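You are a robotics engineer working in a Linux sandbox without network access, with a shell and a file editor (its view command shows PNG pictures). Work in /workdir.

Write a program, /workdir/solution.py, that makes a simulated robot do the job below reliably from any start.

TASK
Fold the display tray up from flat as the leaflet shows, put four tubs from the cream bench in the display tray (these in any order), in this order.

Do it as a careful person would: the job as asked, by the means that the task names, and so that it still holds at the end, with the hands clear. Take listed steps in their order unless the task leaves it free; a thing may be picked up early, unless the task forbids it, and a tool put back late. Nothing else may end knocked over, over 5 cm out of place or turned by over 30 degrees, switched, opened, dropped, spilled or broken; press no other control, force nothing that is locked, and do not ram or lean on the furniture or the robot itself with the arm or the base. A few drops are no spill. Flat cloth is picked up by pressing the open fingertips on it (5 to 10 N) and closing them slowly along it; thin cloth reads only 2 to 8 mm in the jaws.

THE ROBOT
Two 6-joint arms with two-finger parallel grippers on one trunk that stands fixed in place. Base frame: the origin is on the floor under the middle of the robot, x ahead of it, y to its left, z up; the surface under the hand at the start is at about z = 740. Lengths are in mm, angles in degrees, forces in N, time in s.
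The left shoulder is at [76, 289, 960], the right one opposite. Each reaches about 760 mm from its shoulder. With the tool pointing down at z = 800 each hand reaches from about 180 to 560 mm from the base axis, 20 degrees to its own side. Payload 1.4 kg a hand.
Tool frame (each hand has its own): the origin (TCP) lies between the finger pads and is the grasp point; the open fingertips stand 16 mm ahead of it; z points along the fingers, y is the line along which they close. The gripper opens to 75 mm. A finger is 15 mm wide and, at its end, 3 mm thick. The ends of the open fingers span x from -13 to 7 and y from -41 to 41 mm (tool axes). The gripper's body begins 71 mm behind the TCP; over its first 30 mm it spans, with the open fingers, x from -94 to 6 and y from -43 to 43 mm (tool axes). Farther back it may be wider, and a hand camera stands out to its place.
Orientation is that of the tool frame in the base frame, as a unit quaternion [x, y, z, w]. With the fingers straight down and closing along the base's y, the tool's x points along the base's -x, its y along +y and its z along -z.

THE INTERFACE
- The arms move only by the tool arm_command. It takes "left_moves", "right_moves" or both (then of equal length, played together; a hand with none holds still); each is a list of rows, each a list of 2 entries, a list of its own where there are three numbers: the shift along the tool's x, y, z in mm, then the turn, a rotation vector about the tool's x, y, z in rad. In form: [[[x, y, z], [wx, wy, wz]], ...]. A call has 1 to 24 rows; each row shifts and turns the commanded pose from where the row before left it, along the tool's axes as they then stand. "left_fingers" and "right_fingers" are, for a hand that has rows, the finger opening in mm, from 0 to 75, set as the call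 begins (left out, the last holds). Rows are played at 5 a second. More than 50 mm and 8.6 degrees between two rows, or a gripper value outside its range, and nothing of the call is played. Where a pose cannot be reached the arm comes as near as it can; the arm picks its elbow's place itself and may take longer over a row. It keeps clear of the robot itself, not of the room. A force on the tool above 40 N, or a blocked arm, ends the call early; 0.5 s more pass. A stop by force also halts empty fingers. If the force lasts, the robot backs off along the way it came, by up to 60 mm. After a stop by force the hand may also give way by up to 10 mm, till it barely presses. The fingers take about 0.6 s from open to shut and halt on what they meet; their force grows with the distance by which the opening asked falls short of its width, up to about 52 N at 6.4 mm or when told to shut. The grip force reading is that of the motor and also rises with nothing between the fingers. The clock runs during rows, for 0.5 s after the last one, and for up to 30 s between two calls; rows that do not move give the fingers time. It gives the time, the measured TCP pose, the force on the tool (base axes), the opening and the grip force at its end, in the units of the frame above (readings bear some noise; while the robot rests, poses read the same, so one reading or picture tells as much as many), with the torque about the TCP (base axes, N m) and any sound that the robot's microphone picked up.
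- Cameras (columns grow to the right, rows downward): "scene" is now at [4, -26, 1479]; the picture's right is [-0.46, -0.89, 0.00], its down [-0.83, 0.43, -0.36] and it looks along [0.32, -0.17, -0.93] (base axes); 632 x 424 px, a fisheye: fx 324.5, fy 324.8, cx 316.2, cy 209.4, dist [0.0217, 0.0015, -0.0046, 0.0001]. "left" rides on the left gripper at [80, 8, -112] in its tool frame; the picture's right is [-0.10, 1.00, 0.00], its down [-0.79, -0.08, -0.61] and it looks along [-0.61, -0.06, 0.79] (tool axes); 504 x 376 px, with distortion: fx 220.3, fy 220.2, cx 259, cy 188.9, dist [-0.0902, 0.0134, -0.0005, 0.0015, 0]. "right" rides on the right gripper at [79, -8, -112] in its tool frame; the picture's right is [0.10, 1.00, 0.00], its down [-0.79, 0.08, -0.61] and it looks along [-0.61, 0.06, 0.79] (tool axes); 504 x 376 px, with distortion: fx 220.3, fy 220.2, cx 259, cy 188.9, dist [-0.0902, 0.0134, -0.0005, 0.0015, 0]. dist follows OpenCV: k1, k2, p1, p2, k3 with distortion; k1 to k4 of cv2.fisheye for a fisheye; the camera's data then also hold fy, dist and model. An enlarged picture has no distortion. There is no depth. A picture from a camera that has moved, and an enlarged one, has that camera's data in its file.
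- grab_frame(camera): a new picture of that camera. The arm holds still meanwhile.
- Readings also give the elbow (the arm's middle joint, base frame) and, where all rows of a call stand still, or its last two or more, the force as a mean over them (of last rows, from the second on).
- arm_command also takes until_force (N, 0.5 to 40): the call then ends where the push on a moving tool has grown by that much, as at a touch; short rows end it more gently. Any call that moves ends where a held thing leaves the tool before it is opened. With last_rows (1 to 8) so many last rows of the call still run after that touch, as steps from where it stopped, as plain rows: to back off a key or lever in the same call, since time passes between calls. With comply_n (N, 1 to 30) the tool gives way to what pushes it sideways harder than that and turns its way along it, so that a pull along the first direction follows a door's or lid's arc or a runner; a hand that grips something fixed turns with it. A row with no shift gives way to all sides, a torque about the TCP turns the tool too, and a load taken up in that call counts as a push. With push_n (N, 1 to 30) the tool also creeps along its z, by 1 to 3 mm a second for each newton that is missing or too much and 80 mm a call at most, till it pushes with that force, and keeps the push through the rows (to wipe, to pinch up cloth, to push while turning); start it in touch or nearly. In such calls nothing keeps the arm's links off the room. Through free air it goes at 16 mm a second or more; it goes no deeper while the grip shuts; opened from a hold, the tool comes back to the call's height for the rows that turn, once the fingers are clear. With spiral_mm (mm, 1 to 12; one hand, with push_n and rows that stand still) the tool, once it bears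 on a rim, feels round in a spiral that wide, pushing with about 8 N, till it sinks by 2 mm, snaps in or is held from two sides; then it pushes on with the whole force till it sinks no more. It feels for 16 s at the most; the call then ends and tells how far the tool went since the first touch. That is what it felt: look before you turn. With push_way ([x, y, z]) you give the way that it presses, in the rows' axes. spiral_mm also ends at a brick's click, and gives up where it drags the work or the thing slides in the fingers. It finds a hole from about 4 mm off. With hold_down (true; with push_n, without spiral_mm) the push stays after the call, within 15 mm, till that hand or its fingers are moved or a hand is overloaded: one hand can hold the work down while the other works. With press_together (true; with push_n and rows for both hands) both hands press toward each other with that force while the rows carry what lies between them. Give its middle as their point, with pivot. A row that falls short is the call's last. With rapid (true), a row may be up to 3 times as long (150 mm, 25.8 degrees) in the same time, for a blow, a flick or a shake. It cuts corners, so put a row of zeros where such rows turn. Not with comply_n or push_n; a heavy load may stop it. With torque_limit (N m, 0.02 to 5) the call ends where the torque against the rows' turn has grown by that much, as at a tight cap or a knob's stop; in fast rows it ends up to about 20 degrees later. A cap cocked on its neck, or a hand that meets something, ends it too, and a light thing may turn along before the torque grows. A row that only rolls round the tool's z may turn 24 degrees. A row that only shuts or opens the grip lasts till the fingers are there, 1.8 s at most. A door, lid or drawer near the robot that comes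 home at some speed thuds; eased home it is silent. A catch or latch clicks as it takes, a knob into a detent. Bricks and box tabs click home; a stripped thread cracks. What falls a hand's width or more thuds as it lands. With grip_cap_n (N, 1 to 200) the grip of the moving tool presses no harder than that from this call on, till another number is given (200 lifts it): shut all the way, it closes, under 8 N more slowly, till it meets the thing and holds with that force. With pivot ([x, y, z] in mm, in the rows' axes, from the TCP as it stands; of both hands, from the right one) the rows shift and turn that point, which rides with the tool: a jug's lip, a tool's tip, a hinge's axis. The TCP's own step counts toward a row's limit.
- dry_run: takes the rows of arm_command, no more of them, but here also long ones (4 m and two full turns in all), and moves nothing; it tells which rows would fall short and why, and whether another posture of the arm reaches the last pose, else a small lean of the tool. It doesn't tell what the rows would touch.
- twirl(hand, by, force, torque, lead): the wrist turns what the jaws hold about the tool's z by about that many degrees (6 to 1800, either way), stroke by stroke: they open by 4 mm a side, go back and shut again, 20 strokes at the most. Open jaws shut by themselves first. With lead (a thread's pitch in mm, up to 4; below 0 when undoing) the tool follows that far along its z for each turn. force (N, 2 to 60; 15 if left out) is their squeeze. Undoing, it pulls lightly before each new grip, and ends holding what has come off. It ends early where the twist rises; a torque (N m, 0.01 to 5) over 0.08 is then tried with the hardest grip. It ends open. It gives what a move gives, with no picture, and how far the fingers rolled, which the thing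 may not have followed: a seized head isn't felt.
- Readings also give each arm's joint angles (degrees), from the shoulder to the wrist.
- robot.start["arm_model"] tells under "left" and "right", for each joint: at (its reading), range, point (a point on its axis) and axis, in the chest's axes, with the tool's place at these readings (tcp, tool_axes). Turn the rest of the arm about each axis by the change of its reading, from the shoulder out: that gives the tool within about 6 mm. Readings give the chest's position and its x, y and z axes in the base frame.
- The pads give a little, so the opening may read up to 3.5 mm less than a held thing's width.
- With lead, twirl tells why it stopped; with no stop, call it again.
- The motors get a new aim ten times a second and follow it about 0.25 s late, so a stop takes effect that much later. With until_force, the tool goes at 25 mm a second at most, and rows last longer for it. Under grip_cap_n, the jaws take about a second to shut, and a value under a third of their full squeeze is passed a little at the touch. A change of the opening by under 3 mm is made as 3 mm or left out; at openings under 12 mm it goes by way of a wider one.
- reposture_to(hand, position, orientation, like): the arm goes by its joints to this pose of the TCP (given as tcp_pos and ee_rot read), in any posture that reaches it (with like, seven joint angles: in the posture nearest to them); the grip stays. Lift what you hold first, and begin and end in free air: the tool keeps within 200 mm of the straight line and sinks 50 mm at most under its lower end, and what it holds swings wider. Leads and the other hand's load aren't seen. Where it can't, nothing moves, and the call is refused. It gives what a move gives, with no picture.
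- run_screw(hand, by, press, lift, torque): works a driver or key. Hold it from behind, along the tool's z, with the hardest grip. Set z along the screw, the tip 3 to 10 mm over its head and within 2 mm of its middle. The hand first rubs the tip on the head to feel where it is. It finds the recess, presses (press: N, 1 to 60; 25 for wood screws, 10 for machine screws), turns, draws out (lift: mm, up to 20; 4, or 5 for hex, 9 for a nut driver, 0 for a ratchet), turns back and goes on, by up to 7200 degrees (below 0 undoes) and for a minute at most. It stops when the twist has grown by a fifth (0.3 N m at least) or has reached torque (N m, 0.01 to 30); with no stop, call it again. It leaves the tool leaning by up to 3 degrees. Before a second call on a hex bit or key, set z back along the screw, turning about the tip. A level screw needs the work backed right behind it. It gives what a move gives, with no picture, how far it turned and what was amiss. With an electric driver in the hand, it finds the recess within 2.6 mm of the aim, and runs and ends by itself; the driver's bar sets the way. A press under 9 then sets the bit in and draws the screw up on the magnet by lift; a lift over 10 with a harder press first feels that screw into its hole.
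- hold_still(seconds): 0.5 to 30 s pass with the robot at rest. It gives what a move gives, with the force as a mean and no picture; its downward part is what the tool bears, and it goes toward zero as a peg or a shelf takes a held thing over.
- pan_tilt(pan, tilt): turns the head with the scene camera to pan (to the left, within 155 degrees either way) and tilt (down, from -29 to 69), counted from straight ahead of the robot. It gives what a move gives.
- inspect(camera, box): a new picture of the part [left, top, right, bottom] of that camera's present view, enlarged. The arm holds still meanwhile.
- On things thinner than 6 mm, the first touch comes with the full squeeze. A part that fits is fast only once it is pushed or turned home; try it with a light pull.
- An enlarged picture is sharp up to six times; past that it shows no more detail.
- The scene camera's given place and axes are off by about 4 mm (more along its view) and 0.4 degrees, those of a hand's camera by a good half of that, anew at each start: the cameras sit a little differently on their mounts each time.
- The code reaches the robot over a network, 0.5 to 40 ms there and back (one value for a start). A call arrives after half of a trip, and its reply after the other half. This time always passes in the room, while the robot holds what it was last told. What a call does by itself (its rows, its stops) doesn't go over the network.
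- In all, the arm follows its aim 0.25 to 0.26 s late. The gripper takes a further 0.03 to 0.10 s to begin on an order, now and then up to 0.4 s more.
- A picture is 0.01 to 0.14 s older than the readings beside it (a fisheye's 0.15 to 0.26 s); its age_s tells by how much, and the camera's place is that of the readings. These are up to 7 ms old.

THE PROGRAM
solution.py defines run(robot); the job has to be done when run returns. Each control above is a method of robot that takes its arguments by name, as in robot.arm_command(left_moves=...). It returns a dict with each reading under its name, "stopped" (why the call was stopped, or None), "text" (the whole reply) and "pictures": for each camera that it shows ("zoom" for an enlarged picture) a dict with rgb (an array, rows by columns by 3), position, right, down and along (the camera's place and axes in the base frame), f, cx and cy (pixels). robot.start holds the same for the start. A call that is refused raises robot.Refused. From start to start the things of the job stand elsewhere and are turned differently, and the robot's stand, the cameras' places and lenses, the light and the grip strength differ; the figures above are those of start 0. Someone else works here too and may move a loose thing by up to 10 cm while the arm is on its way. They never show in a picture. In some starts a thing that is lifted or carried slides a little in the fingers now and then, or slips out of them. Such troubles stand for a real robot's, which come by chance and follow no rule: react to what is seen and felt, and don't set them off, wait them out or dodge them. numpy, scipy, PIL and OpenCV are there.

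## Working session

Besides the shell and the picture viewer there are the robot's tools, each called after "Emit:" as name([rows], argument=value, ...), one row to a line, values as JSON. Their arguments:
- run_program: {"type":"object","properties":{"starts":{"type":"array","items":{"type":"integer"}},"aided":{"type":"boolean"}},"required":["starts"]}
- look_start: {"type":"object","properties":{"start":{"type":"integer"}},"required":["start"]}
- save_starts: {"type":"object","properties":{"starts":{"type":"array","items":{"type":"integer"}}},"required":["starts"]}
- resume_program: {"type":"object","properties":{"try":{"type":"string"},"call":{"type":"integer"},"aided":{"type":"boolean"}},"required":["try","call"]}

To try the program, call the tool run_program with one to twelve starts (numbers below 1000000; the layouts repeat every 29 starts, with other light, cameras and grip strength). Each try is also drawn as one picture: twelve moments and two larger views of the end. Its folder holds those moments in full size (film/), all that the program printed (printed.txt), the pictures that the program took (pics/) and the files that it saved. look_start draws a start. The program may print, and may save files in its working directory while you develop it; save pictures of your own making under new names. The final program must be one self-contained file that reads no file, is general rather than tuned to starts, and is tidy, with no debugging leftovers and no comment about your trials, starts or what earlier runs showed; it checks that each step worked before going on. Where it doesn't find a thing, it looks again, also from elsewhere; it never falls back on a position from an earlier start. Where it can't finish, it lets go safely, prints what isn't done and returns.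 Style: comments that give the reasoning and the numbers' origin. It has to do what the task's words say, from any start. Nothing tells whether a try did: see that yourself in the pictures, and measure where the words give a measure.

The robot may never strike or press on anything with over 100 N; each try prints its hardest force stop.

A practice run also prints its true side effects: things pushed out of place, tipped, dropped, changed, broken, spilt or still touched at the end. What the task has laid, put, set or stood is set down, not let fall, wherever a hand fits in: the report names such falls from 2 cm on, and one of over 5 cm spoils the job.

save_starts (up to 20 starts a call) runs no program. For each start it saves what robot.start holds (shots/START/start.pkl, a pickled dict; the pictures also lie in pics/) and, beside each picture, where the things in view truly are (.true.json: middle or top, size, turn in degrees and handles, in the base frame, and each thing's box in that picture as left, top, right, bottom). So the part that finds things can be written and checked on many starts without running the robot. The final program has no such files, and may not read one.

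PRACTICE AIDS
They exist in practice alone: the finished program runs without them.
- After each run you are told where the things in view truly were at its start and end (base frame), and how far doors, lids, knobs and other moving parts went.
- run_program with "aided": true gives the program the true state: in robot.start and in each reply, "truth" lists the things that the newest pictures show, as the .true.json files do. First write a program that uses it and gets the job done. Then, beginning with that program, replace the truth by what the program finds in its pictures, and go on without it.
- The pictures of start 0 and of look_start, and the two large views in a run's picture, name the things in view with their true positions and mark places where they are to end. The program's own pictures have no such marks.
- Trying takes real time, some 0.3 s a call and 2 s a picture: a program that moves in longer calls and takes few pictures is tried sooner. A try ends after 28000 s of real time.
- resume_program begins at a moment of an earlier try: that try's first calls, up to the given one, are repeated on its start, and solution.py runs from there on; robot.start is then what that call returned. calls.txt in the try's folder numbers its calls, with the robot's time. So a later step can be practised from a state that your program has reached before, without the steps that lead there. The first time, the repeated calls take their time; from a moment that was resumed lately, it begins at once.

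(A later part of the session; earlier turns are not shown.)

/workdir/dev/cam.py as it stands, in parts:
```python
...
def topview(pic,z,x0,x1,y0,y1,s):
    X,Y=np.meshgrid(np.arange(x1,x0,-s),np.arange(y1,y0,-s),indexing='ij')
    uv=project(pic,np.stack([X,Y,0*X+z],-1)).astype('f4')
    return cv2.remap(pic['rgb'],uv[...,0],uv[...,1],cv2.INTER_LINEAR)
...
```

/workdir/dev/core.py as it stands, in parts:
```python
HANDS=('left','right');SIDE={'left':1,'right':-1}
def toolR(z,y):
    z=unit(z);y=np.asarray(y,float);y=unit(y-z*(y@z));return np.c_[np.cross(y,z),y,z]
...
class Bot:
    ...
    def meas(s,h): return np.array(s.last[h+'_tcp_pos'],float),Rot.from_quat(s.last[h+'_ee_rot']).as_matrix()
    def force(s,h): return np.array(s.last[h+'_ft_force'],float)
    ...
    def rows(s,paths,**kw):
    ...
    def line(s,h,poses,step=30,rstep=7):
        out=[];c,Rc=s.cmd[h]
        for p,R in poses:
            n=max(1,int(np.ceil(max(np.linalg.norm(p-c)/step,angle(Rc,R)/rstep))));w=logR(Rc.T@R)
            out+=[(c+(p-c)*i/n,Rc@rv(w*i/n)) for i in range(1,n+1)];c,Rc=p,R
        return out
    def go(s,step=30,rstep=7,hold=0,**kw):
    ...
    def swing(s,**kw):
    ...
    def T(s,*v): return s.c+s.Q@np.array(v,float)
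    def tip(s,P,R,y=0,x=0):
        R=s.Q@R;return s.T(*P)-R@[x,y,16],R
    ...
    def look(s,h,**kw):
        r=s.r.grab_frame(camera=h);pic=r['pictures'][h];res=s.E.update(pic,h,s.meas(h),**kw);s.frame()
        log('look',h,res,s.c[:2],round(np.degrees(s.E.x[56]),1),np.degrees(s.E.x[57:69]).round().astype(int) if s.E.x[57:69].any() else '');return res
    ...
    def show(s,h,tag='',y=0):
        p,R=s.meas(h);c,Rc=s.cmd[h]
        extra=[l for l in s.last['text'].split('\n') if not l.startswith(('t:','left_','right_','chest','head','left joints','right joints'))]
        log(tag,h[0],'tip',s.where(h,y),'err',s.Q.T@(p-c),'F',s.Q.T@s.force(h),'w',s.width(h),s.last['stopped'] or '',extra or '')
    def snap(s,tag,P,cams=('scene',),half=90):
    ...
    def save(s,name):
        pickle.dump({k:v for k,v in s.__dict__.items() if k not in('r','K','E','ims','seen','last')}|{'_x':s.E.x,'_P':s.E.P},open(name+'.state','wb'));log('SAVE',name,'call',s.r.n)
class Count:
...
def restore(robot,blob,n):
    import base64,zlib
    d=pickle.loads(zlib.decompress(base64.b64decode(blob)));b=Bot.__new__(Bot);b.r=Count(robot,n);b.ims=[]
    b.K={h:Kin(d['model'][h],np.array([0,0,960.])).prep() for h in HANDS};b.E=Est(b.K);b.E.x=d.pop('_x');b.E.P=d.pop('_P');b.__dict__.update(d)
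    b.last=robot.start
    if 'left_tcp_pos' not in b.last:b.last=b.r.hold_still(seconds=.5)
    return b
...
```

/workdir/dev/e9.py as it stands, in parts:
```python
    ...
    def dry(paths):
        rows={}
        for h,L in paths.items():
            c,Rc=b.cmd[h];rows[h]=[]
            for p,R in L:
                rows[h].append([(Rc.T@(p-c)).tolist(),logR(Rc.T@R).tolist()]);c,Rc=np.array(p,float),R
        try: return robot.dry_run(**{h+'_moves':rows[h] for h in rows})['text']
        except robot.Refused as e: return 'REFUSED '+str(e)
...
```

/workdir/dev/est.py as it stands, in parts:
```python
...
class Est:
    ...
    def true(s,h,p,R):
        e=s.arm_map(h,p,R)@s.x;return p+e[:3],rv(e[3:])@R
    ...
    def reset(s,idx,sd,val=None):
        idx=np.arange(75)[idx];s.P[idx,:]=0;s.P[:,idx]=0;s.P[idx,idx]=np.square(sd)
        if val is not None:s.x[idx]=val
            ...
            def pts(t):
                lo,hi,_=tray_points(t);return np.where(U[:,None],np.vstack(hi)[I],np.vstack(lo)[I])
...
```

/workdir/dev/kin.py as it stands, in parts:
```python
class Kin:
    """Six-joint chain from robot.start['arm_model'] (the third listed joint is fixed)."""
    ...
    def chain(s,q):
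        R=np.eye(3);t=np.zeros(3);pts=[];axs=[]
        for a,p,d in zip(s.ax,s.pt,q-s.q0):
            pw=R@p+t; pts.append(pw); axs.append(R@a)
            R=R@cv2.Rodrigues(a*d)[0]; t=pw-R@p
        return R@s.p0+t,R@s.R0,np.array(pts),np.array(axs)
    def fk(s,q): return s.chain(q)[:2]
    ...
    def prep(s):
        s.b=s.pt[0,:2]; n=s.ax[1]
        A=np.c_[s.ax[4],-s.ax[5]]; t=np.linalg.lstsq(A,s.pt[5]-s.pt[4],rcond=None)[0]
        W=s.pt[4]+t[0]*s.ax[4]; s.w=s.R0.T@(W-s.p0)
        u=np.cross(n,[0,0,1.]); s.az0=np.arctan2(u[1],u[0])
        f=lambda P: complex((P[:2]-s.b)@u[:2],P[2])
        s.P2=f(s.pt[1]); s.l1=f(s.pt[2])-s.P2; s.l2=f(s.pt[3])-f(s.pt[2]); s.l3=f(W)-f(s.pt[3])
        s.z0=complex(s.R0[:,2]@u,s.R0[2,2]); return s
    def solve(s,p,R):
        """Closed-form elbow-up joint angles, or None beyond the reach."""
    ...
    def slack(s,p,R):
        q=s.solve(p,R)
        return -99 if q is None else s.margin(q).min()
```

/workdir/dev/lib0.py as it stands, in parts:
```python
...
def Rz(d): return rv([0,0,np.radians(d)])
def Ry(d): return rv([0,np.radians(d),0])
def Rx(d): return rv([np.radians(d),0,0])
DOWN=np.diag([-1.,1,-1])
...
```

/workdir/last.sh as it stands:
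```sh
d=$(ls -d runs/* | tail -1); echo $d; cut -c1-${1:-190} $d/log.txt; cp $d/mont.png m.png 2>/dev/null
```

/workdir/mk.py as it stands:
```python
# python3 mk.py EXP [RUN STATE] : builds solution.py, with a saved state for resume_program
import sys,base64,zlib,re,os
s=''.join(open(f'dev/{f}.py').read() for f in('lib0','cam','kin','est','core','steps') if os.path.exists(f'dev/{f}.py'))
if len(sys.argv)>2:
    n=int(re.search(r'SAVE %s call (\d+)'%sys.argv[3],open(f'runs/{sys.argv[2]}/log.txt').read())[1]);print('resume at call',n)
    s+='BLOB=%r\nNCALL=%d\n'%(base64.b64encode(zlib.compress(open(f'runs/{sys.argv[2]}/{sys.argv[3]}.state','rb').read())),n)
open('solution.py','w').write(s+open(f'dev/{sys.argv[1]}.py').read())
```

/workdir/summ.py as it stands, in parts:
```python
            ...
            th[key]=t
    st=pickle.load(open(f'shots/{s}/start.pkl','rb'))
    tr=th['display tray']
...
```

```bash
cd /workdir && cat > t.py <<'E'
exec(''.join(open(f'dev/{f}.py').read() for f in('lib0','cam','kin')))
import re,glob
from scipy.optimize import least_squares
out,model=pickle.load(open(sorted(glob.glob('runs/*/dry.pkl'))[-1],'rb'))
K={h:Kin(model[h],np.array([0,0,960.])).prep() for h in model if h in('left','right')}
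D=pickle.load(open('dryD.pkl','rb'))
k=K['right'];print('wrist',k.w,k.pt,np.degrees(k.lim))
C=[[(p,R,K[h].chain(K[h].solve(p,R))[2]) for h,(p,R) in zip(('left','right'),d)] for d in D]
def balls(x,p,R,pts):
    u=np.linspace(0,1,8)[:,None];W=p+R@k.w
    P=[p+(np.array([x[0],0,x[1]])*(1-u)+u*np.array([x[2],0,x[3]]))@R.T, p+(np.array([x[5],0,x[6]])*(1-u)+u*np.array([x[7],0,x[8]]))@R.T, W*(1-u)+u*pts[3],pts[3]*(1-u)+u*pts[2]]
    return np.vstack(P),np.repeat([x[4],x[9],x[10],x[11]],8)
def dist(x,c):
    (A,a),(B,b_)=balls(x,*c[0]),balls(x,*c[1]);d=np.linalg.norm(A[:,None]-B[None],axis=2)-a[:,None]-b_[None]
    return d.min()
rng=np.random.default_rng(0);best=None
for it in range(8):
    x0=np.array([0,0,-30,-70,40, -44,-100,-44,-190,65, 50,45])+rng.normal(0,12,12)
    r=least_squares(lambda x:np.r_[[dist(x,c) for c in C],(x-x0)*.02],x0,loss='soft_l1',f_scale=2,max_nfev=40)
    print(round(r.cost),r.x,np.percentile(r.fun[:len(C)],[1,5,25,50,75,95,99]))
# body
for L,t in out:
    m=re.search(r'right hand would fall short: .*?\(row (\d+): (.*?); short by ([\d.]+) mm and ([\d.]+)',t)
    if m and 'body' in m[2] and rng.random()<.3:
        i=int(m[1])-1;p,R=L['right'][i];print(i,m[3],m[4],p,p+R@k.w,np.degrees(k.solve(p,R)))
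E
python3 t.py
```

```text
wrist [ -44.    -0.  -166.3] [[  60.  -300.   919.1]
 [  76.9 -289.3  960. ]
 [ 145.9 -245.9 1211.1]
 [ 358.5 -112.  1232.7]
 [ 392.4  -90.7 1159. ]
 [ 359.1 -111.4 1123.4]] [[-148.  173.]
 [ -88.  118.]
 [   2.  175.]
 [ -88.   88.]
 [   2.  178.]
 [-118.  118.]]
2220 [ -12.9   36.5   54.1 -113.6    5.5  -46.5 -148.1  -44.5 -189.    60.7   68.3   11.9] [-22.5 -12.6  -5.9  -0.1   6.4  22.3  46.3]
2257 [  84.3  -71.   -69.   -48.6    7.1  -21.2 -103.4  -42.1 -193.3    7.8   68.8   33.7] [-24.3 -13.2  -5.5  -0.    6.1  22.3  45. ]
2491 [  48.2   77.5  -76.  -138.8   13.1  -41.4 -156.   -49.2 -180.7   67.4   51.2   49.4] [-18.  -13.9  -6.2   0.    8.6  23.7  53.6]
2413 [  71.1   95.2  -57.   -97.3   10.3  -45.  -115.2  -35.2 -186.5   43.    69.3   37.9] [-18.4 -14.   -6.    0.1   6.2  26.1  55.2]
2461 [  72.3   92.5  -68.7  -72.5    9.6  -48.4 -167.7  -39.9 -154.3   66.9   35.8   53.6] [-18.4 -13.7  -6.7  -0.3   7.4  20.7  52.1]
2293 [  83.1  -30.6   84.7  -96.2  -14.4  -43.2 -124.9  -33.3 -186.4   53.9   68.4   68.2] [-30.2 -16.2  -6.1   0.3   6.2  17.7  47.7]
2811 [  19.9    2.3   -1.8  -90.5    5.9  -43.9 -140.1  -45.4 -185.4   60.4   69.4   37.7] [-18.6 -14.4  -6.7  -0.    8.2  28.8  53.1]
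2625 [  11.8   11.7  -36.   -59.4   10.9  -14.1 -143.1  -43.5 -193.1   50.1   69.2   37.9] [-22.1 -14.   -6.8  -0.1   6.5  26.1  49.3]
0 103.0 46.0 [141.9 -94.2 783.9] [147.  -97.8 955.8] [ 66.7   5.4 148.8  14.3  77.9 -41.9]
0 43.0 26.0 [ 205.9 -148.9  797.4] [ 172.6 -193.4  960.1] [ 43.5 -14.3 167.1  -0.8  75.3 -50.7]
0 245.0 39.0 [ 58.9 127.2 747.1] [130.5  62.8 889.5] [ 79.   40.1 120.8 -15.9  65.7  20.7]
0 183.0 51.0 [107.4  62.7 786.3] [148.4  -7.1 938. ] [ 73.2  21.9 136.7 -13.3  63.7 -21. ]
0 61.0 31.0 [ 211.  -160.9  742.6] [ 134.7 -151.8  896.4] [ 63.3  16.7 168.  -29.  108.9 -26.4]
0 37.0 30.0 [ 247.1 -130.3  778.1] [ 145.8 -131.9  917. ] [ 63.   10.3 162.3 -16.7 107.3 -72.1]
0 17.0 2.0 [ 178.5 -159.5  779.2] [ 232.1 -151.8  942.4] [ 40.7  12.4 144.4  24.3  83.6  13.8]
0 84.0 31.0 [ 144.  -148.3  795.9] [ 145.7 -104.6  962.2] [ 66.3   5.  146.5  27.8  91.6 -14.9]
0 13.0 4.0 [ 263.5 -182.1  795.5] [ 234.4 -256.9  947.6] [ 13.9  -3.1 164.3 -12.1  74.2  29. ]
0 57.0 7.0 [ 150.  -132.   748.5] [ 188.4 -154.6  914.6] [ 48.6  14.1 154.   11.6  89.7  77.8]
0 221.0 43.0 [ 81.7  78.4 746.7] [101.8  38.6 912.8] [ 83.   32.1 126.1  -5.6  83.3   7.3]
0 163.0 62.0 [110.7 -80.8 740.5] [ 16.4 -50.2 881.1] [ 99.9  30.9 139.6  11.  118.4 -12.8]
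0 28.0 5.0 [ 152.2 -154.3  797. ] [ 210.9 -259.6  919.6] [ 15.    5.4 164.    5.1  50.8  20.4]
0 29.0 1.0 [ 150.3 -137.5  793.3] [ 201.4 -135.6  957.5] [ 49.3   7.1 145.7  28.1  87.5  43.1]
0 78.0 14.0 [ 133.3 -115.3  763. ] [ 214.6 -102.4  914. ] [ 52.   23.6 138.3  24.2  71.8   5.7]
0 41.0 11.0 [ 248.6 -251.   758.3] [ 220.1 -315.6  915.1] [ -5.5   6.9 168.6 -19.6  66.6   1.5]
0 137.0 51.0 [122.6 -39.1 794.4] [ 137.5 -122.5  944.1] [ 66.4   1.7 163.6 -23.5  65.8 -32. ]
0 39.0 31.0 [ 235.6 -129.   751.4] [ 215.4 -187.9  911.7] [  35.8   12.9  159.1   -6.8   63.3 -100.5]
0 79.0 24.0 [ 156.6 -112.1  792.1] [146.1 -79.  960.5] [ 68.7   8.8 142.8  22.6  97.8   1. ]
0 28.0 7.0 [ 177.6 -165.8  792.8] [ 222.2 -267.   924.5] [ 11.5   4.6 162.6   3.7  49.2  -0.8]
0 74.0 12.0 [234.6 -45.7 761.1] [190.4 -75.4 924.6] [ 59.9  18.8 143.5  -0.4 112.5  83. ]
```

```bash
cd /workdir
cat > dev/e10.py <<'E'
def run(robot):
    b=restore(robot,BLOB,NCALL)
    RL=toolR([.55,0,-1],[0,1,0]);RR=toolR([-.45,.17,-1],[0,-1,0]);X=10;y=25
    tipR=lambda Y,z:b.tip([X,Y,z],RR,y,6)
    b.swing(left=b.tip([-10,10,80],RL,0,6),right=tipR(-136,80),left_fingers=60,right_fingers=50)
    b.go(left=b.tip([-10,10,8],RL,0,6),right=tipR(-136,15))
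    b.go(left=b.tip([-10,10,-9],RL,0,6),step=5);b.show('left','press')
    b.E.reset(slice(54,57),[3,3,.02]);b.look('right');b.save('held')
    V=b.T(X,-100,20);C=('right',)
    for z in (3,-2):
        b.go(right=tipR(-133,z));b.show('right',f'z{z}',y)
    b.go(right=tipR(-112,-2),step=5);b.show('right','push',y);b.snap('push',V,C,60)
    for z in (2,6,10):
        b.go(right=tipR(-112,z),step=2);b.show('right',f'z{z}',y);b.snap(f'z{z}',V,C,60)
    def at(a,out=0):
        a=np.radians(a)
        if a<=np.pi/2: return tipR(-83-48*np.cos(a)+2-out,max(48*np.sin(a)-12,3))
        return tipR(-83-36*np.cos(a)-out,36*np.sin(a))
    last=45
    for a in (60,90,110,130,150):
        b.go(right=[at(u) for u in np.linspace(last,a,5)],step=8);b.show('right',f'a{a}',y);b.snap(f'a{a}',V,C,60)
        last=a-50
        b.go(right=[at(u) for u in np.linspace(a,last,5)],step=8);b.show('right',f'back',y);b.snap(f'back',V,C,60)
    b.show('left')
E
python3 mk.py e10 012_start24 cal
```

```text
resume at call 32
```

Emit:
resume_program(try="012_start24", call=32, aided=true)

```text
start 24: the program ran to its end; ended at 59 s after 34 calls; force stops 0; side effects: tub tray is still touched; picture: runs/017_start24/film.png
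truly, at the start (base frame, mm): display tray middle [403.0, 10.0, 741.0], turned -101.0 degrees; tub middle [495.0, 258.0, 780.0], turned -127.0 degrees; display tray inside top [407.0, 9.0, 743.0], turned -101.0 degrees; tub middle [494.0, -277.0, 780.0], turned -63.0 degrees; tub middle [329.0, 260.0, 780.0], turned -120.0 degrees; tub middle [326.0, -283.0, 780.0], turned -83.0 degrees; display tray left front ear middle [325.0, 150.0, 741.0], turned to 0.0 degrees (shut 90.0, open 0.0); display tray left inner wall middle [436.0, 173.0, 741.0], turned to 0.0 degrees (shut 90.0, open 0.0); display tray left wall top middle [431.0, 147.0, 741.0], turned to 0.0 degrees (shut 90.0, open 0.0); display tray left outer wall middle [425.0, 120.0, 741.0], turned to 0.0 degrees (shut 90.0, open 0.0); display tray right front ear middle [277.0, -88.0, 741.0], turned to 0.0 degrees (shut 90.0, open 0.0); display tray right wall top middle [375.0, -127.0, 741.0], turned to 0.0 degrees (shut 90.0, open 0.0); display tray right outer wall middle [381.0, -100.0, 741.0], turned to 0.0 degrees (shut 90.0, open 0.0); display tray right inner wall middle [370.0, -153.0, 741.0], turned to 0.0 degrees (shut 90.0, open 0.0); display tray front wall middle [299.0, 31.0, 741.0], turned to 0.0 degrees (shut 90.0, open 0.0); display tray left back ear middle [529.0, 108.0, 741.0], turned to 0.0 degrees (shut 90.0, open 0.0)
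truly, at the end (base frame, mm): display tray middle [406.0, 7.0, 741.0], turned -101.0 degrees; tub middle [495.0, 258.0, 780.0], turned -127.0 degrees; display tray inside top [410.0, 7.0, 743.0], turned -101.0 degrees; tub middle [494.0, -277.0, 780.0], turned -63.0 degrees; tub middle [329.0, 260.0, 780.0], turned -120.0 degrees; display tray front wall middle [302.0, 28.0, 742.0], turned to 0.9 degrees (shut 90.0, open 0.0); display tray back wall middle [510.0, -13.0, 742.0], turned to 0.2 degrees (shut 90.0, open 0.0); display tray left outer wall middle [428.0, 118.0, 741.0], turned to 0.0 degrees (shut 90.0, open 0.0); display tray right front ear middle [280.0, -91.0, 742.0], turned to 0.2 degrees (shut 90.0, open 0.0); display tray left wall top middle [433.0, 145.0, 742.0], turned to -0.0 degrees (shut 90.0, open 0.0); display tray right outer wall middle [384.0, -103.0, 742.0], turned to 0.1 degrees (shut 90.0, open 0.0); display tray left front ear middle [328.0, 147.0, 742.0], turned to 0.0 degrees (shut 90.0, open 0.0); display tray left back ear middle [532.0, 106.0, 742.0], turned to 0.0 degrees (shut 90.0, open 0.0); display tray left inner wall middle [439.0, 171.0, 742.0], turned to -0.0 degrees (shut 90.0, open 0.0); display tray right wall top middle [378.0, -130.0, 742.0], turned to -0.0 degrees (shut 90.0, open 0.0); display tray right back ear middle [484.0, -132.0, 742.0], turned to 0.0 degrees (shut 90.0, open 0.0)
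truly, parts that move: display tray left front ear turns from 90 (shut) to 0 (open) degrees: 0 at the start, 0 to 0 on the way, 0 at the end; display tray left inner wall turns from 90 (shut) to 0 (open) degrees: 0 at the start, 0 to 0 on the way, -0 at the end; display tray left wall top turns from 90 (shut) to 0 (open) degrees: 0 at the start, 0 to 0 on the way, -0 at the end; display tray left outer wall turns from 90 (shut) to 0 (open) degrees: 0 at the start, 0 to 0 on the way, 0 at the end; display tray right front ear turns from 90 (shut) to 0 (open) degrees: 0 at the start, 0 to 0.2 on the way, 0.2 at the end; display tray right wall top turns from 90 (shut) to 0 (open) degrees: 0 at the start, 0 to 0 on the way, -0 at the end; display tray right outer wall turns from 90 (shut) to 0 (open) degrees: 0 at the start, 0 to 0.1 on the way, 0.1 at the end; display tray right inner wall turns from 90 (shut) to 0 (open) degrees: 0 at the start, 0 to 0 on the way, 0 at the end
```

```bash
cd /workdir && sh last.sh
```

```text
runs/017_start24
press l tip [-4.   7.6  6.5] err [ 0.7 -2.2 12.5] F [-4.3 -4.5 24.3] w 59.5  
look right (79, 120) [407.5  12. ] -101.1 
SAVE held call 36
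z3 r tip [   8.3 -135.6    6.2] err [ 3.6 -2.6  1. ] F [ 4. -3.  1.] w 50.0  
z-2 r tip [   6.4 -135.3    4. ] err [ 1.7 -2.2  3.8] F [ 6.9 -2.5 14.4] w 50.0  
push r tip [   6.6 -131.5    3.7] err [  2.1 -18.1   2.1] F [  5.8 -10.1  14.6] w 49.8  
SNAP push ([403.0, 10.0, 741.0], -101.0, 0) {}
z2 r tip [   6.2 -124.8    5.2] err [  1.5 -11.8  -0.2] F [ 1.  -3.   2.1] w 50.2  
SNAP z2 ([405.0, 8.0, 741.0], -101.0, 0) {}
z6 r tip [   6.1 -124.6    5.3] err [  1.3 -11.6  -4. ] F [ 1.1 -2.7  0.9] w 50.2  
SNAP z6 ([405.0, 8.0, 741.0], -101.0, 0) {}
z10 r tip [   5.9 -124.     5.7] err [  1.3 -11.1  -7.7] F [-3.2 -1.4 -2.8] w 50.2  
SNAP z10 ([405.0, 8.0, 741.0], -101.0, 0) {}
!! None ['right hand out of reach, approached as far as the arm can: row 1 (row 1: the arm would meet the other arm; short by 6.0 mm and 0.0 degrees)']
a60 r tip [   5.9 -124.     5.7] err [0. 0. 0.] F [-3.1 -1.5 -2.3] w 50.2  ['right hand out of reach, approached as far as the arm can: row 1 (row 1: the arm would meet the other arm; short 
SNAP a60 ([405.0, 8.0, 741.0], -101.0, 0) {}
!! None ['right hand out of reach, approached as far as the arm can: row 1 (row 1: the arm would meet the other arm; short by 6.0 mm and 1.0 degrees)']
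back r tip [   6.  -124.     5.8] err [0. 0. 0.] F [-3.4 -1.1 -2.3] w 50.2  ['right hand out of reach, approached as far as the arm can: row 1 (row 1: the arm would meet the other arm; short
SNAP back ([405.0, 8.0, 741.0], -101.0, 0) {}
!! None ['right hand out of reach, approached as far as the arm can: row 5 (row 5: the arm would meet the other arm; short by 5.0 mm and 0.0 degrees)']
a90 r tip [   2.3 -107.9   20.8] err [0. 0. 0.] F [-0.2 -0.5 -2.7] w 50.0  ['right hand out of reach, approached as far as the arm can: row 5 (row 5: the arm would meet the other arm; short 
SNAP a90 ([406.0, 8.0, 741.0], -101.0, 0) {'front wall': 0.9}
!! None ['right hand out of reach, approached as far as the arm can: row 1 (row 1: the arm would meet the other arm; short by 8.0 mm and 1.0 degrees)']
back r tip [   2.2 -107.8   20.9] err [0. 0. 0.] F [-0.1 -1.5 -2.1] w 50.0  ['right hand out of reach, approached as far as the arm can: row 1 (row 1: the arm would meet the other arm; short
SNAP back ([406.0, 8.0, 741.0], -101.0, 0) {'front wall': 0.9}
!! None ['right hand out of reach, approached as far as the arm can: row 3 (row 3: the arm would meet the other arm; short by 7.0 mm and 0.0 degrees)']
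a110 r tip [   5.8 -115.7   21.4] err [0. 0. 0.] F [ 0.3  0.1 -3.1] w 50.0  ['right hand out of reach, approached as far as the arm can: row 3 (row 3: the arm would meet the other arm; short
SNAP a110 ([406.0, 8.0, 741.0], -101.0, 0) {'front wall': 0.9}
!! None ['right hand out of reach, approached as far as the arm can: row 1 (row 1: the arm would meet the other arm; short by 7.0 mm and 0.0 degrees)']
back r tip [   6.1 -115.9   21.5] err [0. 0. 0.] F [-0.7 -0.  -3.4] w 50.0  ['right hand out of reach, approached as far as the arm can: row 1 (row 1: the arm would meet the other arm; short
SNAP back ([406.0, 8.0, 741.0], -101.0, 0) {'front wall': 0.9}
!! None ['right hand out of reach, approached as far as the arm can: row 1 (row 1: the arm would meet the other arm; short by 7.0 mm and 0.0 degrees)']
a130 r tip [   6.  -115.9   21.6] err [0. 0. 0.] F [-0.8 -0.3 -3.2] w 50.0  ['right hand out of reach, approached as far as the arm can: row 1 (row 1: the arm would meet the other arm; short
SNAP a130 ([406.0, 7.0, 741.0], -101.0, 0) {'front wall': 0.9}
!! None ['right hand out of reach, approached as far as the arm can: row 1 (row 1: the arm would meet the other arm; short by 7.0 mm and 0.0 degrees)']
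back r tip [   5.9 -115.8   21.7] err [0. 0. 0.] F [-0.4 -0.9 -2.4] w 50.0  ['right hand out of reach, approached as far as the arm can: row 1 (row 1: the arm would meet the other arm; short
SNAP back ([406.0, 7.0, 741.0], -101.0, 0) {'front wall': 0.9}
!! None ['right hand out of reach, approached as far as the arm can: row 1 (row 1: the arm would meet the other arm; short by 8.0 mm and 0.0 degrees)']
a150 r tip [   5.8 -115.9   21.8] err [0. 0. 0.] F [-0.4  0.5 -2.8] w 50.0  ['right hand out of reach, approached as far as the arm can: row 1 (row 1: the arm would meet the other arm; short
SNAP a150 ([406.0, 7.0, 741.0], -101.0, 0) {'front wall': 0.9}
!! None ['right hand out of reach, approached as far as the arm can: row 1 (row 1: the arm would meet the other arm; short by 8.0 mm and 0.0 degrees)']
back r tip [   5.7 -115.8   22. ] err [0. 0. 0.] F [-0.2 -0.9 -2. ] w 50.0  ['right hand out of reach, approached as far as the arm can: row 1 (row 1: the arm would meet the other arm; short
SNAP back ([406.0, 7.0, 741.0], -101.0, 0) {'front wall': 0.9}
 l tip [-1.4 10.7  6.7] err [ 2.4  0.9 12.7] F [-4.5 -4.4 22.3] w 59.8  ['right hand out of reach, approached as far as the arm can: row 1 (row 1: the arm would meet the other arm; short by 
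```

View /workdir/m.png

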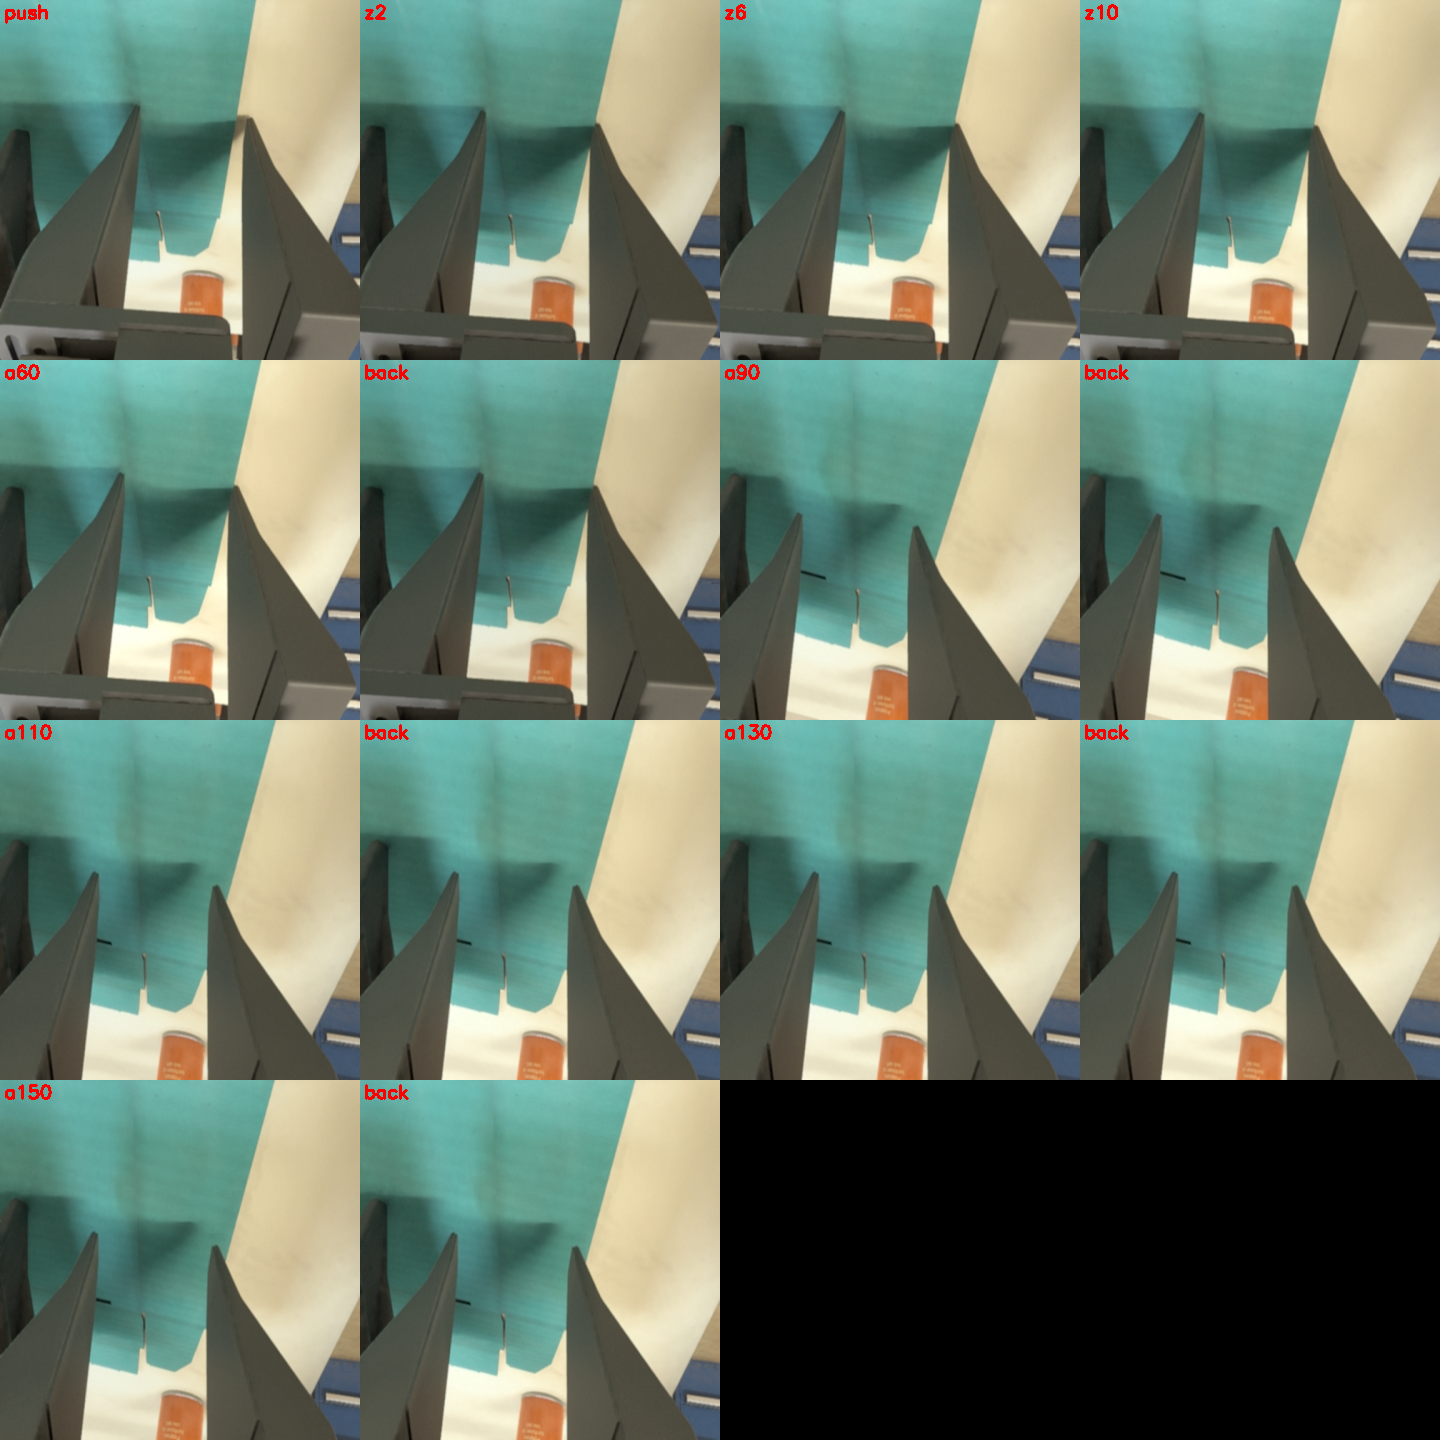

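```bash
cd /workdir && cat > t.py <<'E'
exec(''.join(open(f'dev/{f}.py').read() for f in('lib0','cam','kin')))
import json,glob
ims=[]
for s in range(29):
    st=pickle.load(open(f'shots/{s}/start.pkl','rb'));T={}
    for f in glob.glob(f'shots/{s}/**/*.true.json',recursive=True):
        for t in json.load(open(f))['things']:T[(t['name'],tuple(t.get('centre',[])))]=t
    tr=[t for t in T.values() if t['name']=='display tray'][0];c=np.array(tr['centre']);Q=Rz(tr['yaw'])
    tubs=[np.array(t['centre']) for t in T.values() if t['name']=='tub']
    print(s,c[:2],'dev',round((tr['yaw']+180)%180-90),'tubs',' '.join('(%d,%d)'%tuple(p[:2]) for p in tubs),'| min r %d'%min(np.linalg.norm((p-c)[:2]) for p in tubs))
    im=topview(st['pictures']['scene'],741,100,900,-560,560,3.6).copy()
    for p in tubs:cv2.circle(im,(int((560-p[1])/3.6),int((900-p[0])/3.6)),7,(255,0,0),2)
    cv2.circle(im,(int(560/3.6),int(500/3.6)),int(204/3.6),(0,0,255),1)
    cv2.putText(im,str(s),(3,16),0,.6,(255,255,0),2);ims.append(im)
ims.append(ims[0]*0)
cv2.imwrite('m.png',np.vstack([np.hstack(ims[i:i+5]) for i in range(0,30,5)])[...,::-1])
E
python3 t.py
```

```text
0 [445. -40.] dev -59 tubs (370,202) (463,236) (455,-337) (354,-423) | min r 253
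1 [510. -41.] dev -12 tubs (366,-252) (367,217) (390,-377) (543,278) | min r 255
2 [519.  25.] dev -44 tubs (547,-310) (434,243) (401,-247) (461,346) | min r 233
3 [435. -38.] dev 77 tubs (502,242) (570,-294) (582,367) (374,-246) | min r 216
4 [524.  -1.] dev -27 tubs (351,-205) (575,-259) (582,268) (389,256) | min r 262
5 [ 507. -121.] dev -55 tubs (538,133) (652,157) (528,-379) (403,-378) | min r 255
6 [471.  30.] dev -44 tubs (341,298) (386,432) (509,-194) (378,-226) | min r 227
7 [474. -37.] dev -18 tubs (435,224) (410,-429) (539,232) (403,-329) | min r 263
8 [368. -29.] dev -9 tubs (289,-279) (495,-346) (410,278) (298,280) | min r 262
9 [449. -39.] dev -18 tubs (424,205) (560,220) (570,-284) (447,-298) | min r 245
10 [474. -71.] dev -1 tubs (500,-453) (509,251) (405,200) (389,-304) | min r 248
11 [484.  18.] dev 27 tubs (261,-139) (302,222) (351,-181) (445,367) | min r 239
12 [518.  43.] dev -19 tubs (495,-245) (591,-223) (418,356) (535,342) | min r 275
13 [453.  43.] dev -3 tubs (577,321) (313,-179) (364,-347) (377,340) | min r 262
14 [444.  29.] dev 5 tubs (372,295) (352,-309) (566,321) (571,-208) | min r 268
15 [403.  -2.] dev -22 tubs (292,317) (468,-287) (276,-301) (265,232) | min r 271
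16 [449. 111.] dev -41 tubs (423,-136) (281,324) (293,-137) (502,355) | min r 248
17 [516. 101.] dev 33 tubs (523,-199) (625,-159) (301,40) (362,317) | min r 223
18 [467.  12.] dev -13 tubs (565,298) (604,-266) (442,319) (415,-240) | min r 257
19 [493.  40.] dev -63 tubs (480,333) (497,-309) (502,-178) (449,216) | min r 181
20 [421.  42.] dev 28 tubs (384,345) (257,-255) (299,269) (453,-345) | min r 257
21 [504. -61.] dev 7 tubs (464,-385) (454,218) (401,-294) (358,219) | min r 254
22 [503.  55.] dev -16 tubs (391,382) (328,222) (353,-188) (531,-198) | min r 241
23 [445. -43.] dev 27 tubs (373,314) (371,-327) (573,258) (516,-294) | min r 260
24 [403.  10.] dev -11 tubs (495,258) (494,-277) (329,260) (326,-283) | min r 260
25 [438.  89.] dev 39 tubs (315,339) (387,-214) (489,-302) (547,288) | min r 226
26 [445. -42.] dev 38 tubs (501,-373) (360,208) (402,-282) (366,294) | min r 243
27 [419.  18.] dev -25 tubs (465,268) (282,250) (456,-306) (305,-270) | min r 254
28 [492. -66.] dev -4 tubs (339,-258) (301,-342) (296,257) (455,282) | min r 245
```

View /workdir/m.png

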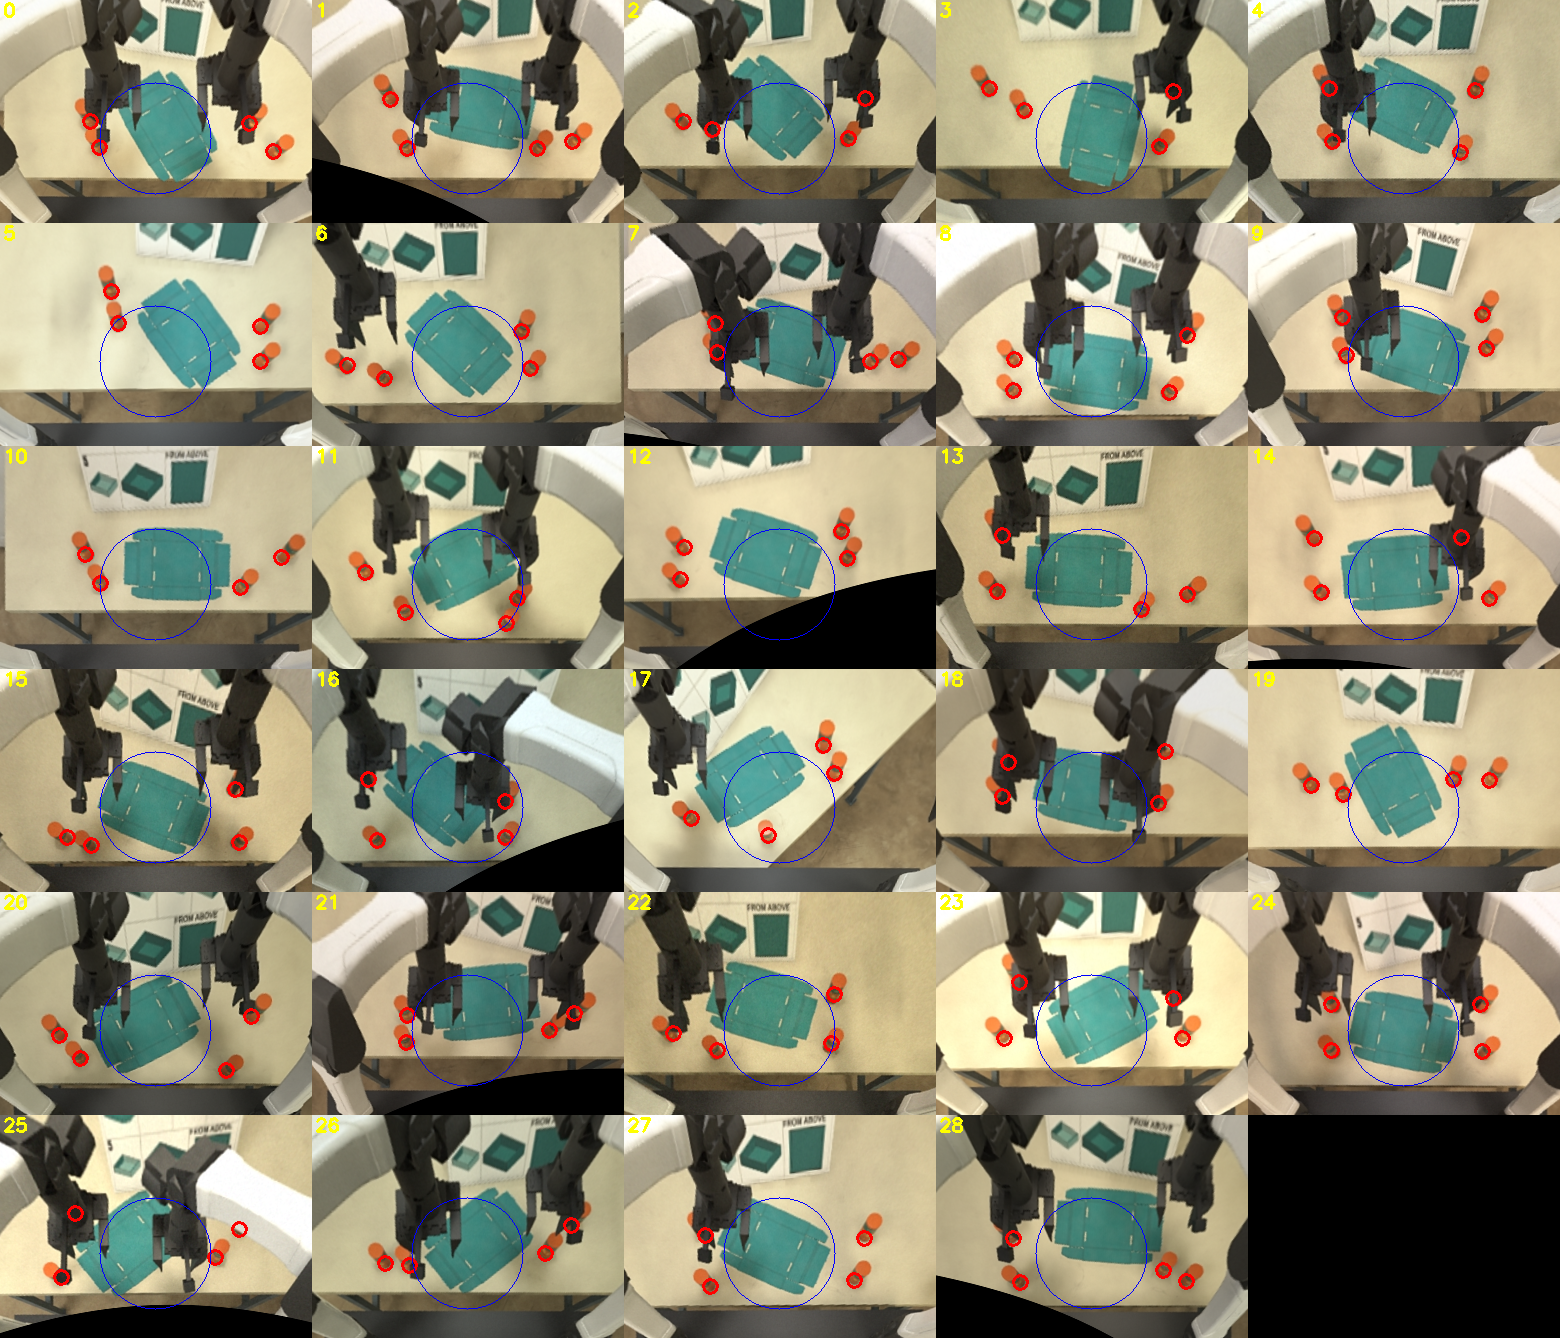

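```bash
cd /workdir && cat > dev/e9.py <<'E'
def run(robot):
    b=Bot(Count(robot));rng=np.random.default_rng(1);out=[]
    def rec(tag):
        for h in HANDS:out.append((tag,h,b.cmd[h],b.meas(h),b.force(h),np.array(b.last[h+'_ft_torque']),b.last[h+'_joint angles']))
    for i in range(7):
        T={}
        for h in HANDS:
            while 1:
                a=rng.uniform(0,360);R=Rz(a)@Ry(rng.uniform(0,35))@Rz(-a)@Rz(rng.uniform(-60,60))@DOWN;p=np.array([rng.uniform(330,480),SIDE[h]*rng.uniform(160,200),900.])
                if b.K[h].slack(p,R)>12:break
            T[h]=(p,R)
        b.swing(**T);rec('big')
        for j in range(6):
            P={}
            for h in HANDS:
                q=b.K[h].solve(*T[h])+np.radians(rng.choice([-1,1],6)*[1.5,1.5,1.5,3,3,3]);P[h]=b.line(h,[b.K[h].fk(q)],8,2)
            b.rows(P);rec('small')
    T={'left':(np.array([400,90,800.]),Rx(-20)@DOWN),'right':(np.array([400,-90,800.]),Rx(20)@DOWN)}
    b.swing(left=(T['left'][0]+[0,0,100],T['left'][1]),right=(T['right'][0]+[0,0,100],T['right'][1]),left_fingers=0,right_fingers=0)
    b.go(**T)
    for d in ([0,0,-35],[0,0,-45],[0,0,-52],[10,0,-52],[20,0,-52],[-10,0,-52],[-20,0,-52],[0,10,-52],[0,20,-52],[0,-10,-52],[0,-20,-52],[0,0,0]):
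        b.go(**{h:(T[h][0]+np.array(d)*[1,SIDE[h],1],T[h][1]) for h in HANDS},step=10);rec('press')
    pickle.dump((out,b.model),open('stiff.pkl','wb'))
E
python3 mk.py e9
```

```text
(no output)
```

Emit:
run_program(starts=[24,8], aided=true)

```text
start 24: the program ran to its end; ended at 101 s after 63 calls; force stops 0; side effects: none; picture: runs/018_start24/film.png
truly, at the start (base frame, mm): display tray middle [403.0, 10.0, 741.0], turned -101.0 degrees; tub middle [495.0, 258.0, 780.0], turned -127.0 degrees; display tray inside top [407.0, 9.0, 743.0], turned -101.0 degrees; tub middle [494.0, -277.0, 780.0], turned -63.0 degrees; tub middle [329.0, 260.0, 780.0], turned -120.0 degrees; tub middle [326.0, -283.0, 780.0], turned -83.0 degrees; display tray left front ear middle [325.0, 150.0, 741.0], turned to 0.0 degrees (shut 90.0, open 0.0); display tray left inner wall middle [436.0, 173.0, 741.0], turned to 0.0 degrees (shut 90.0, open 0.0); display tray left wall top middle [431.0, 147.0, 741.0], turned to 0.0 degrees (shut 90.0, open 0.0); display tray left outer wall middle [425.0, 120.0, 741.0], turned to 0.0 degrees (shut 90.0, open 0.0); display tray right front ear middle [277.0, -88.0, 741.0], turned to 0.0 degrees (shut 90.0, open 0.0); display tray right wall top middle [375.0, -127.0, 741.0], turned to 0.0 degrees (shut 90.0, open 0.0); display tray right outer wall middle [381.0, -100.0, 741.0], turned to 0.0 degrees (shut 90.0, open 0.0); display tray right inner wall middle [370.0, -153.0, 741.0], turned to 0.0 degrees (shut 90.0, open 0.0); display tray front wall middle [299.0, 31.0, 741.0], turned to 0.0 degrees (shut 90.0, open 0.0); display tray left back ear middle [529.0, 108.0, 741.0], turned to 0.0 degrees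 (shut 90.0, open 0.0)
truly, at the end (base frame, mm): display tray middle [403.0, 12.0, 742.0], turned -102.0 degrees; tub middle [495.0, 258.0, 780.0], turned -127.0 degrees; display tray inside top [407.0, 11.0, 743.0], turned -102.0 degrees; tub middle [494.0, -277.0, 780.0], turned -63.0 degrees; tub middle [329.0, 260.0, 780.0], turned -120.0 degrees; tub middle [326.0, -283.0, 780.0], turned -83.0 degrees; display tray right outer wall middle [380.0, -98.0, 742.0], turned to -0.0 degrees (shut 90.0, open 0.0); display tray left outer wall middle [425.0, 122.0, 742.0], turned to 0.0 degrees (shut 90.0, open 0.0); display tray right wall top middle [375.0, -125.0, 741.0], turned to 0.0 degrees (shut 90.0, open 0.0); display tray left wall top middle [431.0, 149.0, 742.0], turned to -0.0 degrees (shut 90.0, open 0.0); display tray right inner wall middle [369.0, -151.0, 742.0], turned to 0.0 degrees (shut 90.0, open 0.0); display tray left inner wall middle [436.0, 176.0, 742.0], turned to -0.0 degrees (shut 90.0, open 0.0); display tray right back ear middle [481.0, -128.0, 742.0], turned to 0.0 degrees (shut 90.0, open 0.0); display tray left front ear middle [325.0, 152.0, 742.0], turned to 0.0 degrees (shut 90.0, open 0.0); display tray front wall middle [299.0, 33.0, 742.0], turned to 0.0 degrees (shut 90.0, open 0.0); display tray right front ear middle [276.0, -86.0, 742.0], turned to 0.0 degrees (shut 90.0, open 0.0)
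truly, parts that move: display tray left front ear turns from 90 (shut) to 0 (open) degrees: 0 at the start, 0 to 0 on the way, 0 at the end; display tray left inner wall turns from 90 (shut) to 0 (open) degrees: 0 at the start, 0 to 0 on the way, -0 at the end; display tray left wall top turns from 90 (shut) to 0 (open) degrees: 0 at the start, 0 to 0 on the way, -0 at the end; display tray left outer wall turns from 90 (shut) to 0 (open) degrees: 0 at the start, 0 to 0 on the way, 0 at the end; display tray right front ear turns from 90 (shut) to 0 (open) degrees: 0 at the start, 0 to 0 on the way, 0 at the end; display tray right wall top turns from 90 (shut) to 0 (open) degrees: 0 at the start, 0 to 0 on the way, 0 at the end; display tray right outer wall turns from 90 (shut) to 0 (open) degrees: 0 at the start, 0 to 0 on the way, -0 at the end; display tray right inner wall turns from 90 (shut) to 0 (open) degrees: 0 at the start, 0 to 0 on the way, 0 at the end

start 8: the program ran to its end; ended at 100 s after 63 calls; force stops 0; side effects: none; picture: runs/018_start8/film.png
truly, at the start (base frame, mm): display tray middle [368.0, -29.0, 741.0], turned -99.0 degrees; tub middle [289.0, -279.0, 780.0], turned -121.0 degrees; display tray inside top [371.0, -30.0, 743.0], turned -99.0 degrees; tub middle [495.0, -346.0, 780.0], turned -50.0 degrees; tub middle [410.0, 278.0, 780.0], turned -86.0 degrees; tub middle [298.0, 280.0, 780.0], turned -54.0 degrees; display tray right wall top middle [346.0, -167.0, 741.0], turned to 0.0 degrees (shut 90.0, open 0.0); display tray right outer wall middle [350.0, -140.0, 741.0], turned to 0.0 degrees (shut 90.0, open 0.0); display tray right inner wall middle [342.0, -194.0, 741.0], turned to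 0.0 degrees (shut 90.0, open 0.0); display tray right front ear middle [246.0, -133.0, 741.0], turned to 0.0 degrees (shut 90.0, open 0.0); display tray left front ear middle [283.0, 107.0, 741.0], turned to 0.0 degrees (shut 90.0, open 0.0); display tray front wall middle [263.0, -13.0, 741.0], turned to 0.0 degrees (shut 90.0, open 0.0); display tray left outer wall middle [385.0, 82.0, 741.0], turned to 0.0 degrees (shut 90.0, open 0.0); display tray left wall top middle [389.0, 109.0, 741.0], turned to 0.0 degrees (shut 90.0, open 0.0); display tray left inner wall middle [393.0, 136.0, 741.0], turned to 0.0 degrees (shut 90.0, open 0.0); display tray right back ear middle [452.0, -165.0, 741.0], turned to 0.0 degrees (shut 90.0, open 0.0)
truly, at the end (base frame, mm): display tray middle [367.0, -28.0, 741.0], turned -99.0 degrees; tub middle [289.0, -279.0, 780.0], turned -121.0 degrees; display tray inside top [371.0, -29.0, 743.0], turned -99.0 degrees; tub middle [495.0, -346.0, 780.0], turned -50.0 degrees; tub middle [410.0, 278.0, 780.0], turned -86.0 degrees; tub middle [298.0, 280.0, 780.0], turned -54.0 degrees; display tray left wall top middle [389.0, 110.0, 742.0], turned to 1.0 degrees (shut 90.0, open 0.0); display tray left outer wall middle [384.0, 83.0, 742.0], turned to 0.0 degrees (shut 90.0, open 0.0); display tray left inner wall middle [393.0, 137.0, 742.0], turned to -0.0 degrees (shut 90.0, open 0.0); display tray right outer wall middle [350.0, -139.0, 742.0], turned to 0.0 degrees (shut 90.0, open 0.0); display tray right back ear middle [452.0, -164.0, 742.0], turned to 0.0 degrees (shut 90.0, open 0.0); display tray back wall middle [472.0, -44.0, 742.0], turned to 0.0 degrees (shut 90.0, open 0.0); display tray left back ear middle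 [489.0, 76.0, 742.0], turned to 0.0 degrees (shut 90.0, open 0.0); display tray right wall top middle [346.0, -166.0, 742.0], turned to -0.0 degrees (shut 90.0, open 0.0); display tray right inner wall middle [342.0, -193.0, 742.0], turned to -0.0 degrees (shut 90.0, open 0.0); display tray left front ear middle [283.0, 108.0, 742.0], turned to -0.0 degrees (shut 90.0, open 0.0)
truly, parts that move: display tray right wall top turns from 90 (shut) to 0 (open) degrees: 0 at the start, 0 to 0 on the way, -0 at the end; display tray right outer wall turns from 90 (shut) to 0 (open) degrees: 0 at the start, 0 to 0 on the way, 0 at the end; display tray right inner wall turns from 90 (shut) to 0 (open) degrees: 0 at the start, 0 to 0 on the way, -0 at the end; display tray right front ear turns from 90 (shut) to 0 (open) degrees: 0 at the start, 0 to 0 on the way, 0 at the end; display tray left front ear turns from 90 (shut) to 0 (open) degrees: 0 at the start, 0 to 0 on the way, -0 at the end; display tray front wall turns from 90 (shut) to 0 (open) degrees: 0 at the start, 0 to 0 on the way, 0 at the end; display tray left outer wall turns from 90 (shut) to 0 (open) degrees: 0 at the start, -0.2 to 0 on the way, 0 at the end; display tray left wall top turns from 90 (shut) to 0 (open) degrees: 0 at the start, 0 to 1 on the way, 1 at the end
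```

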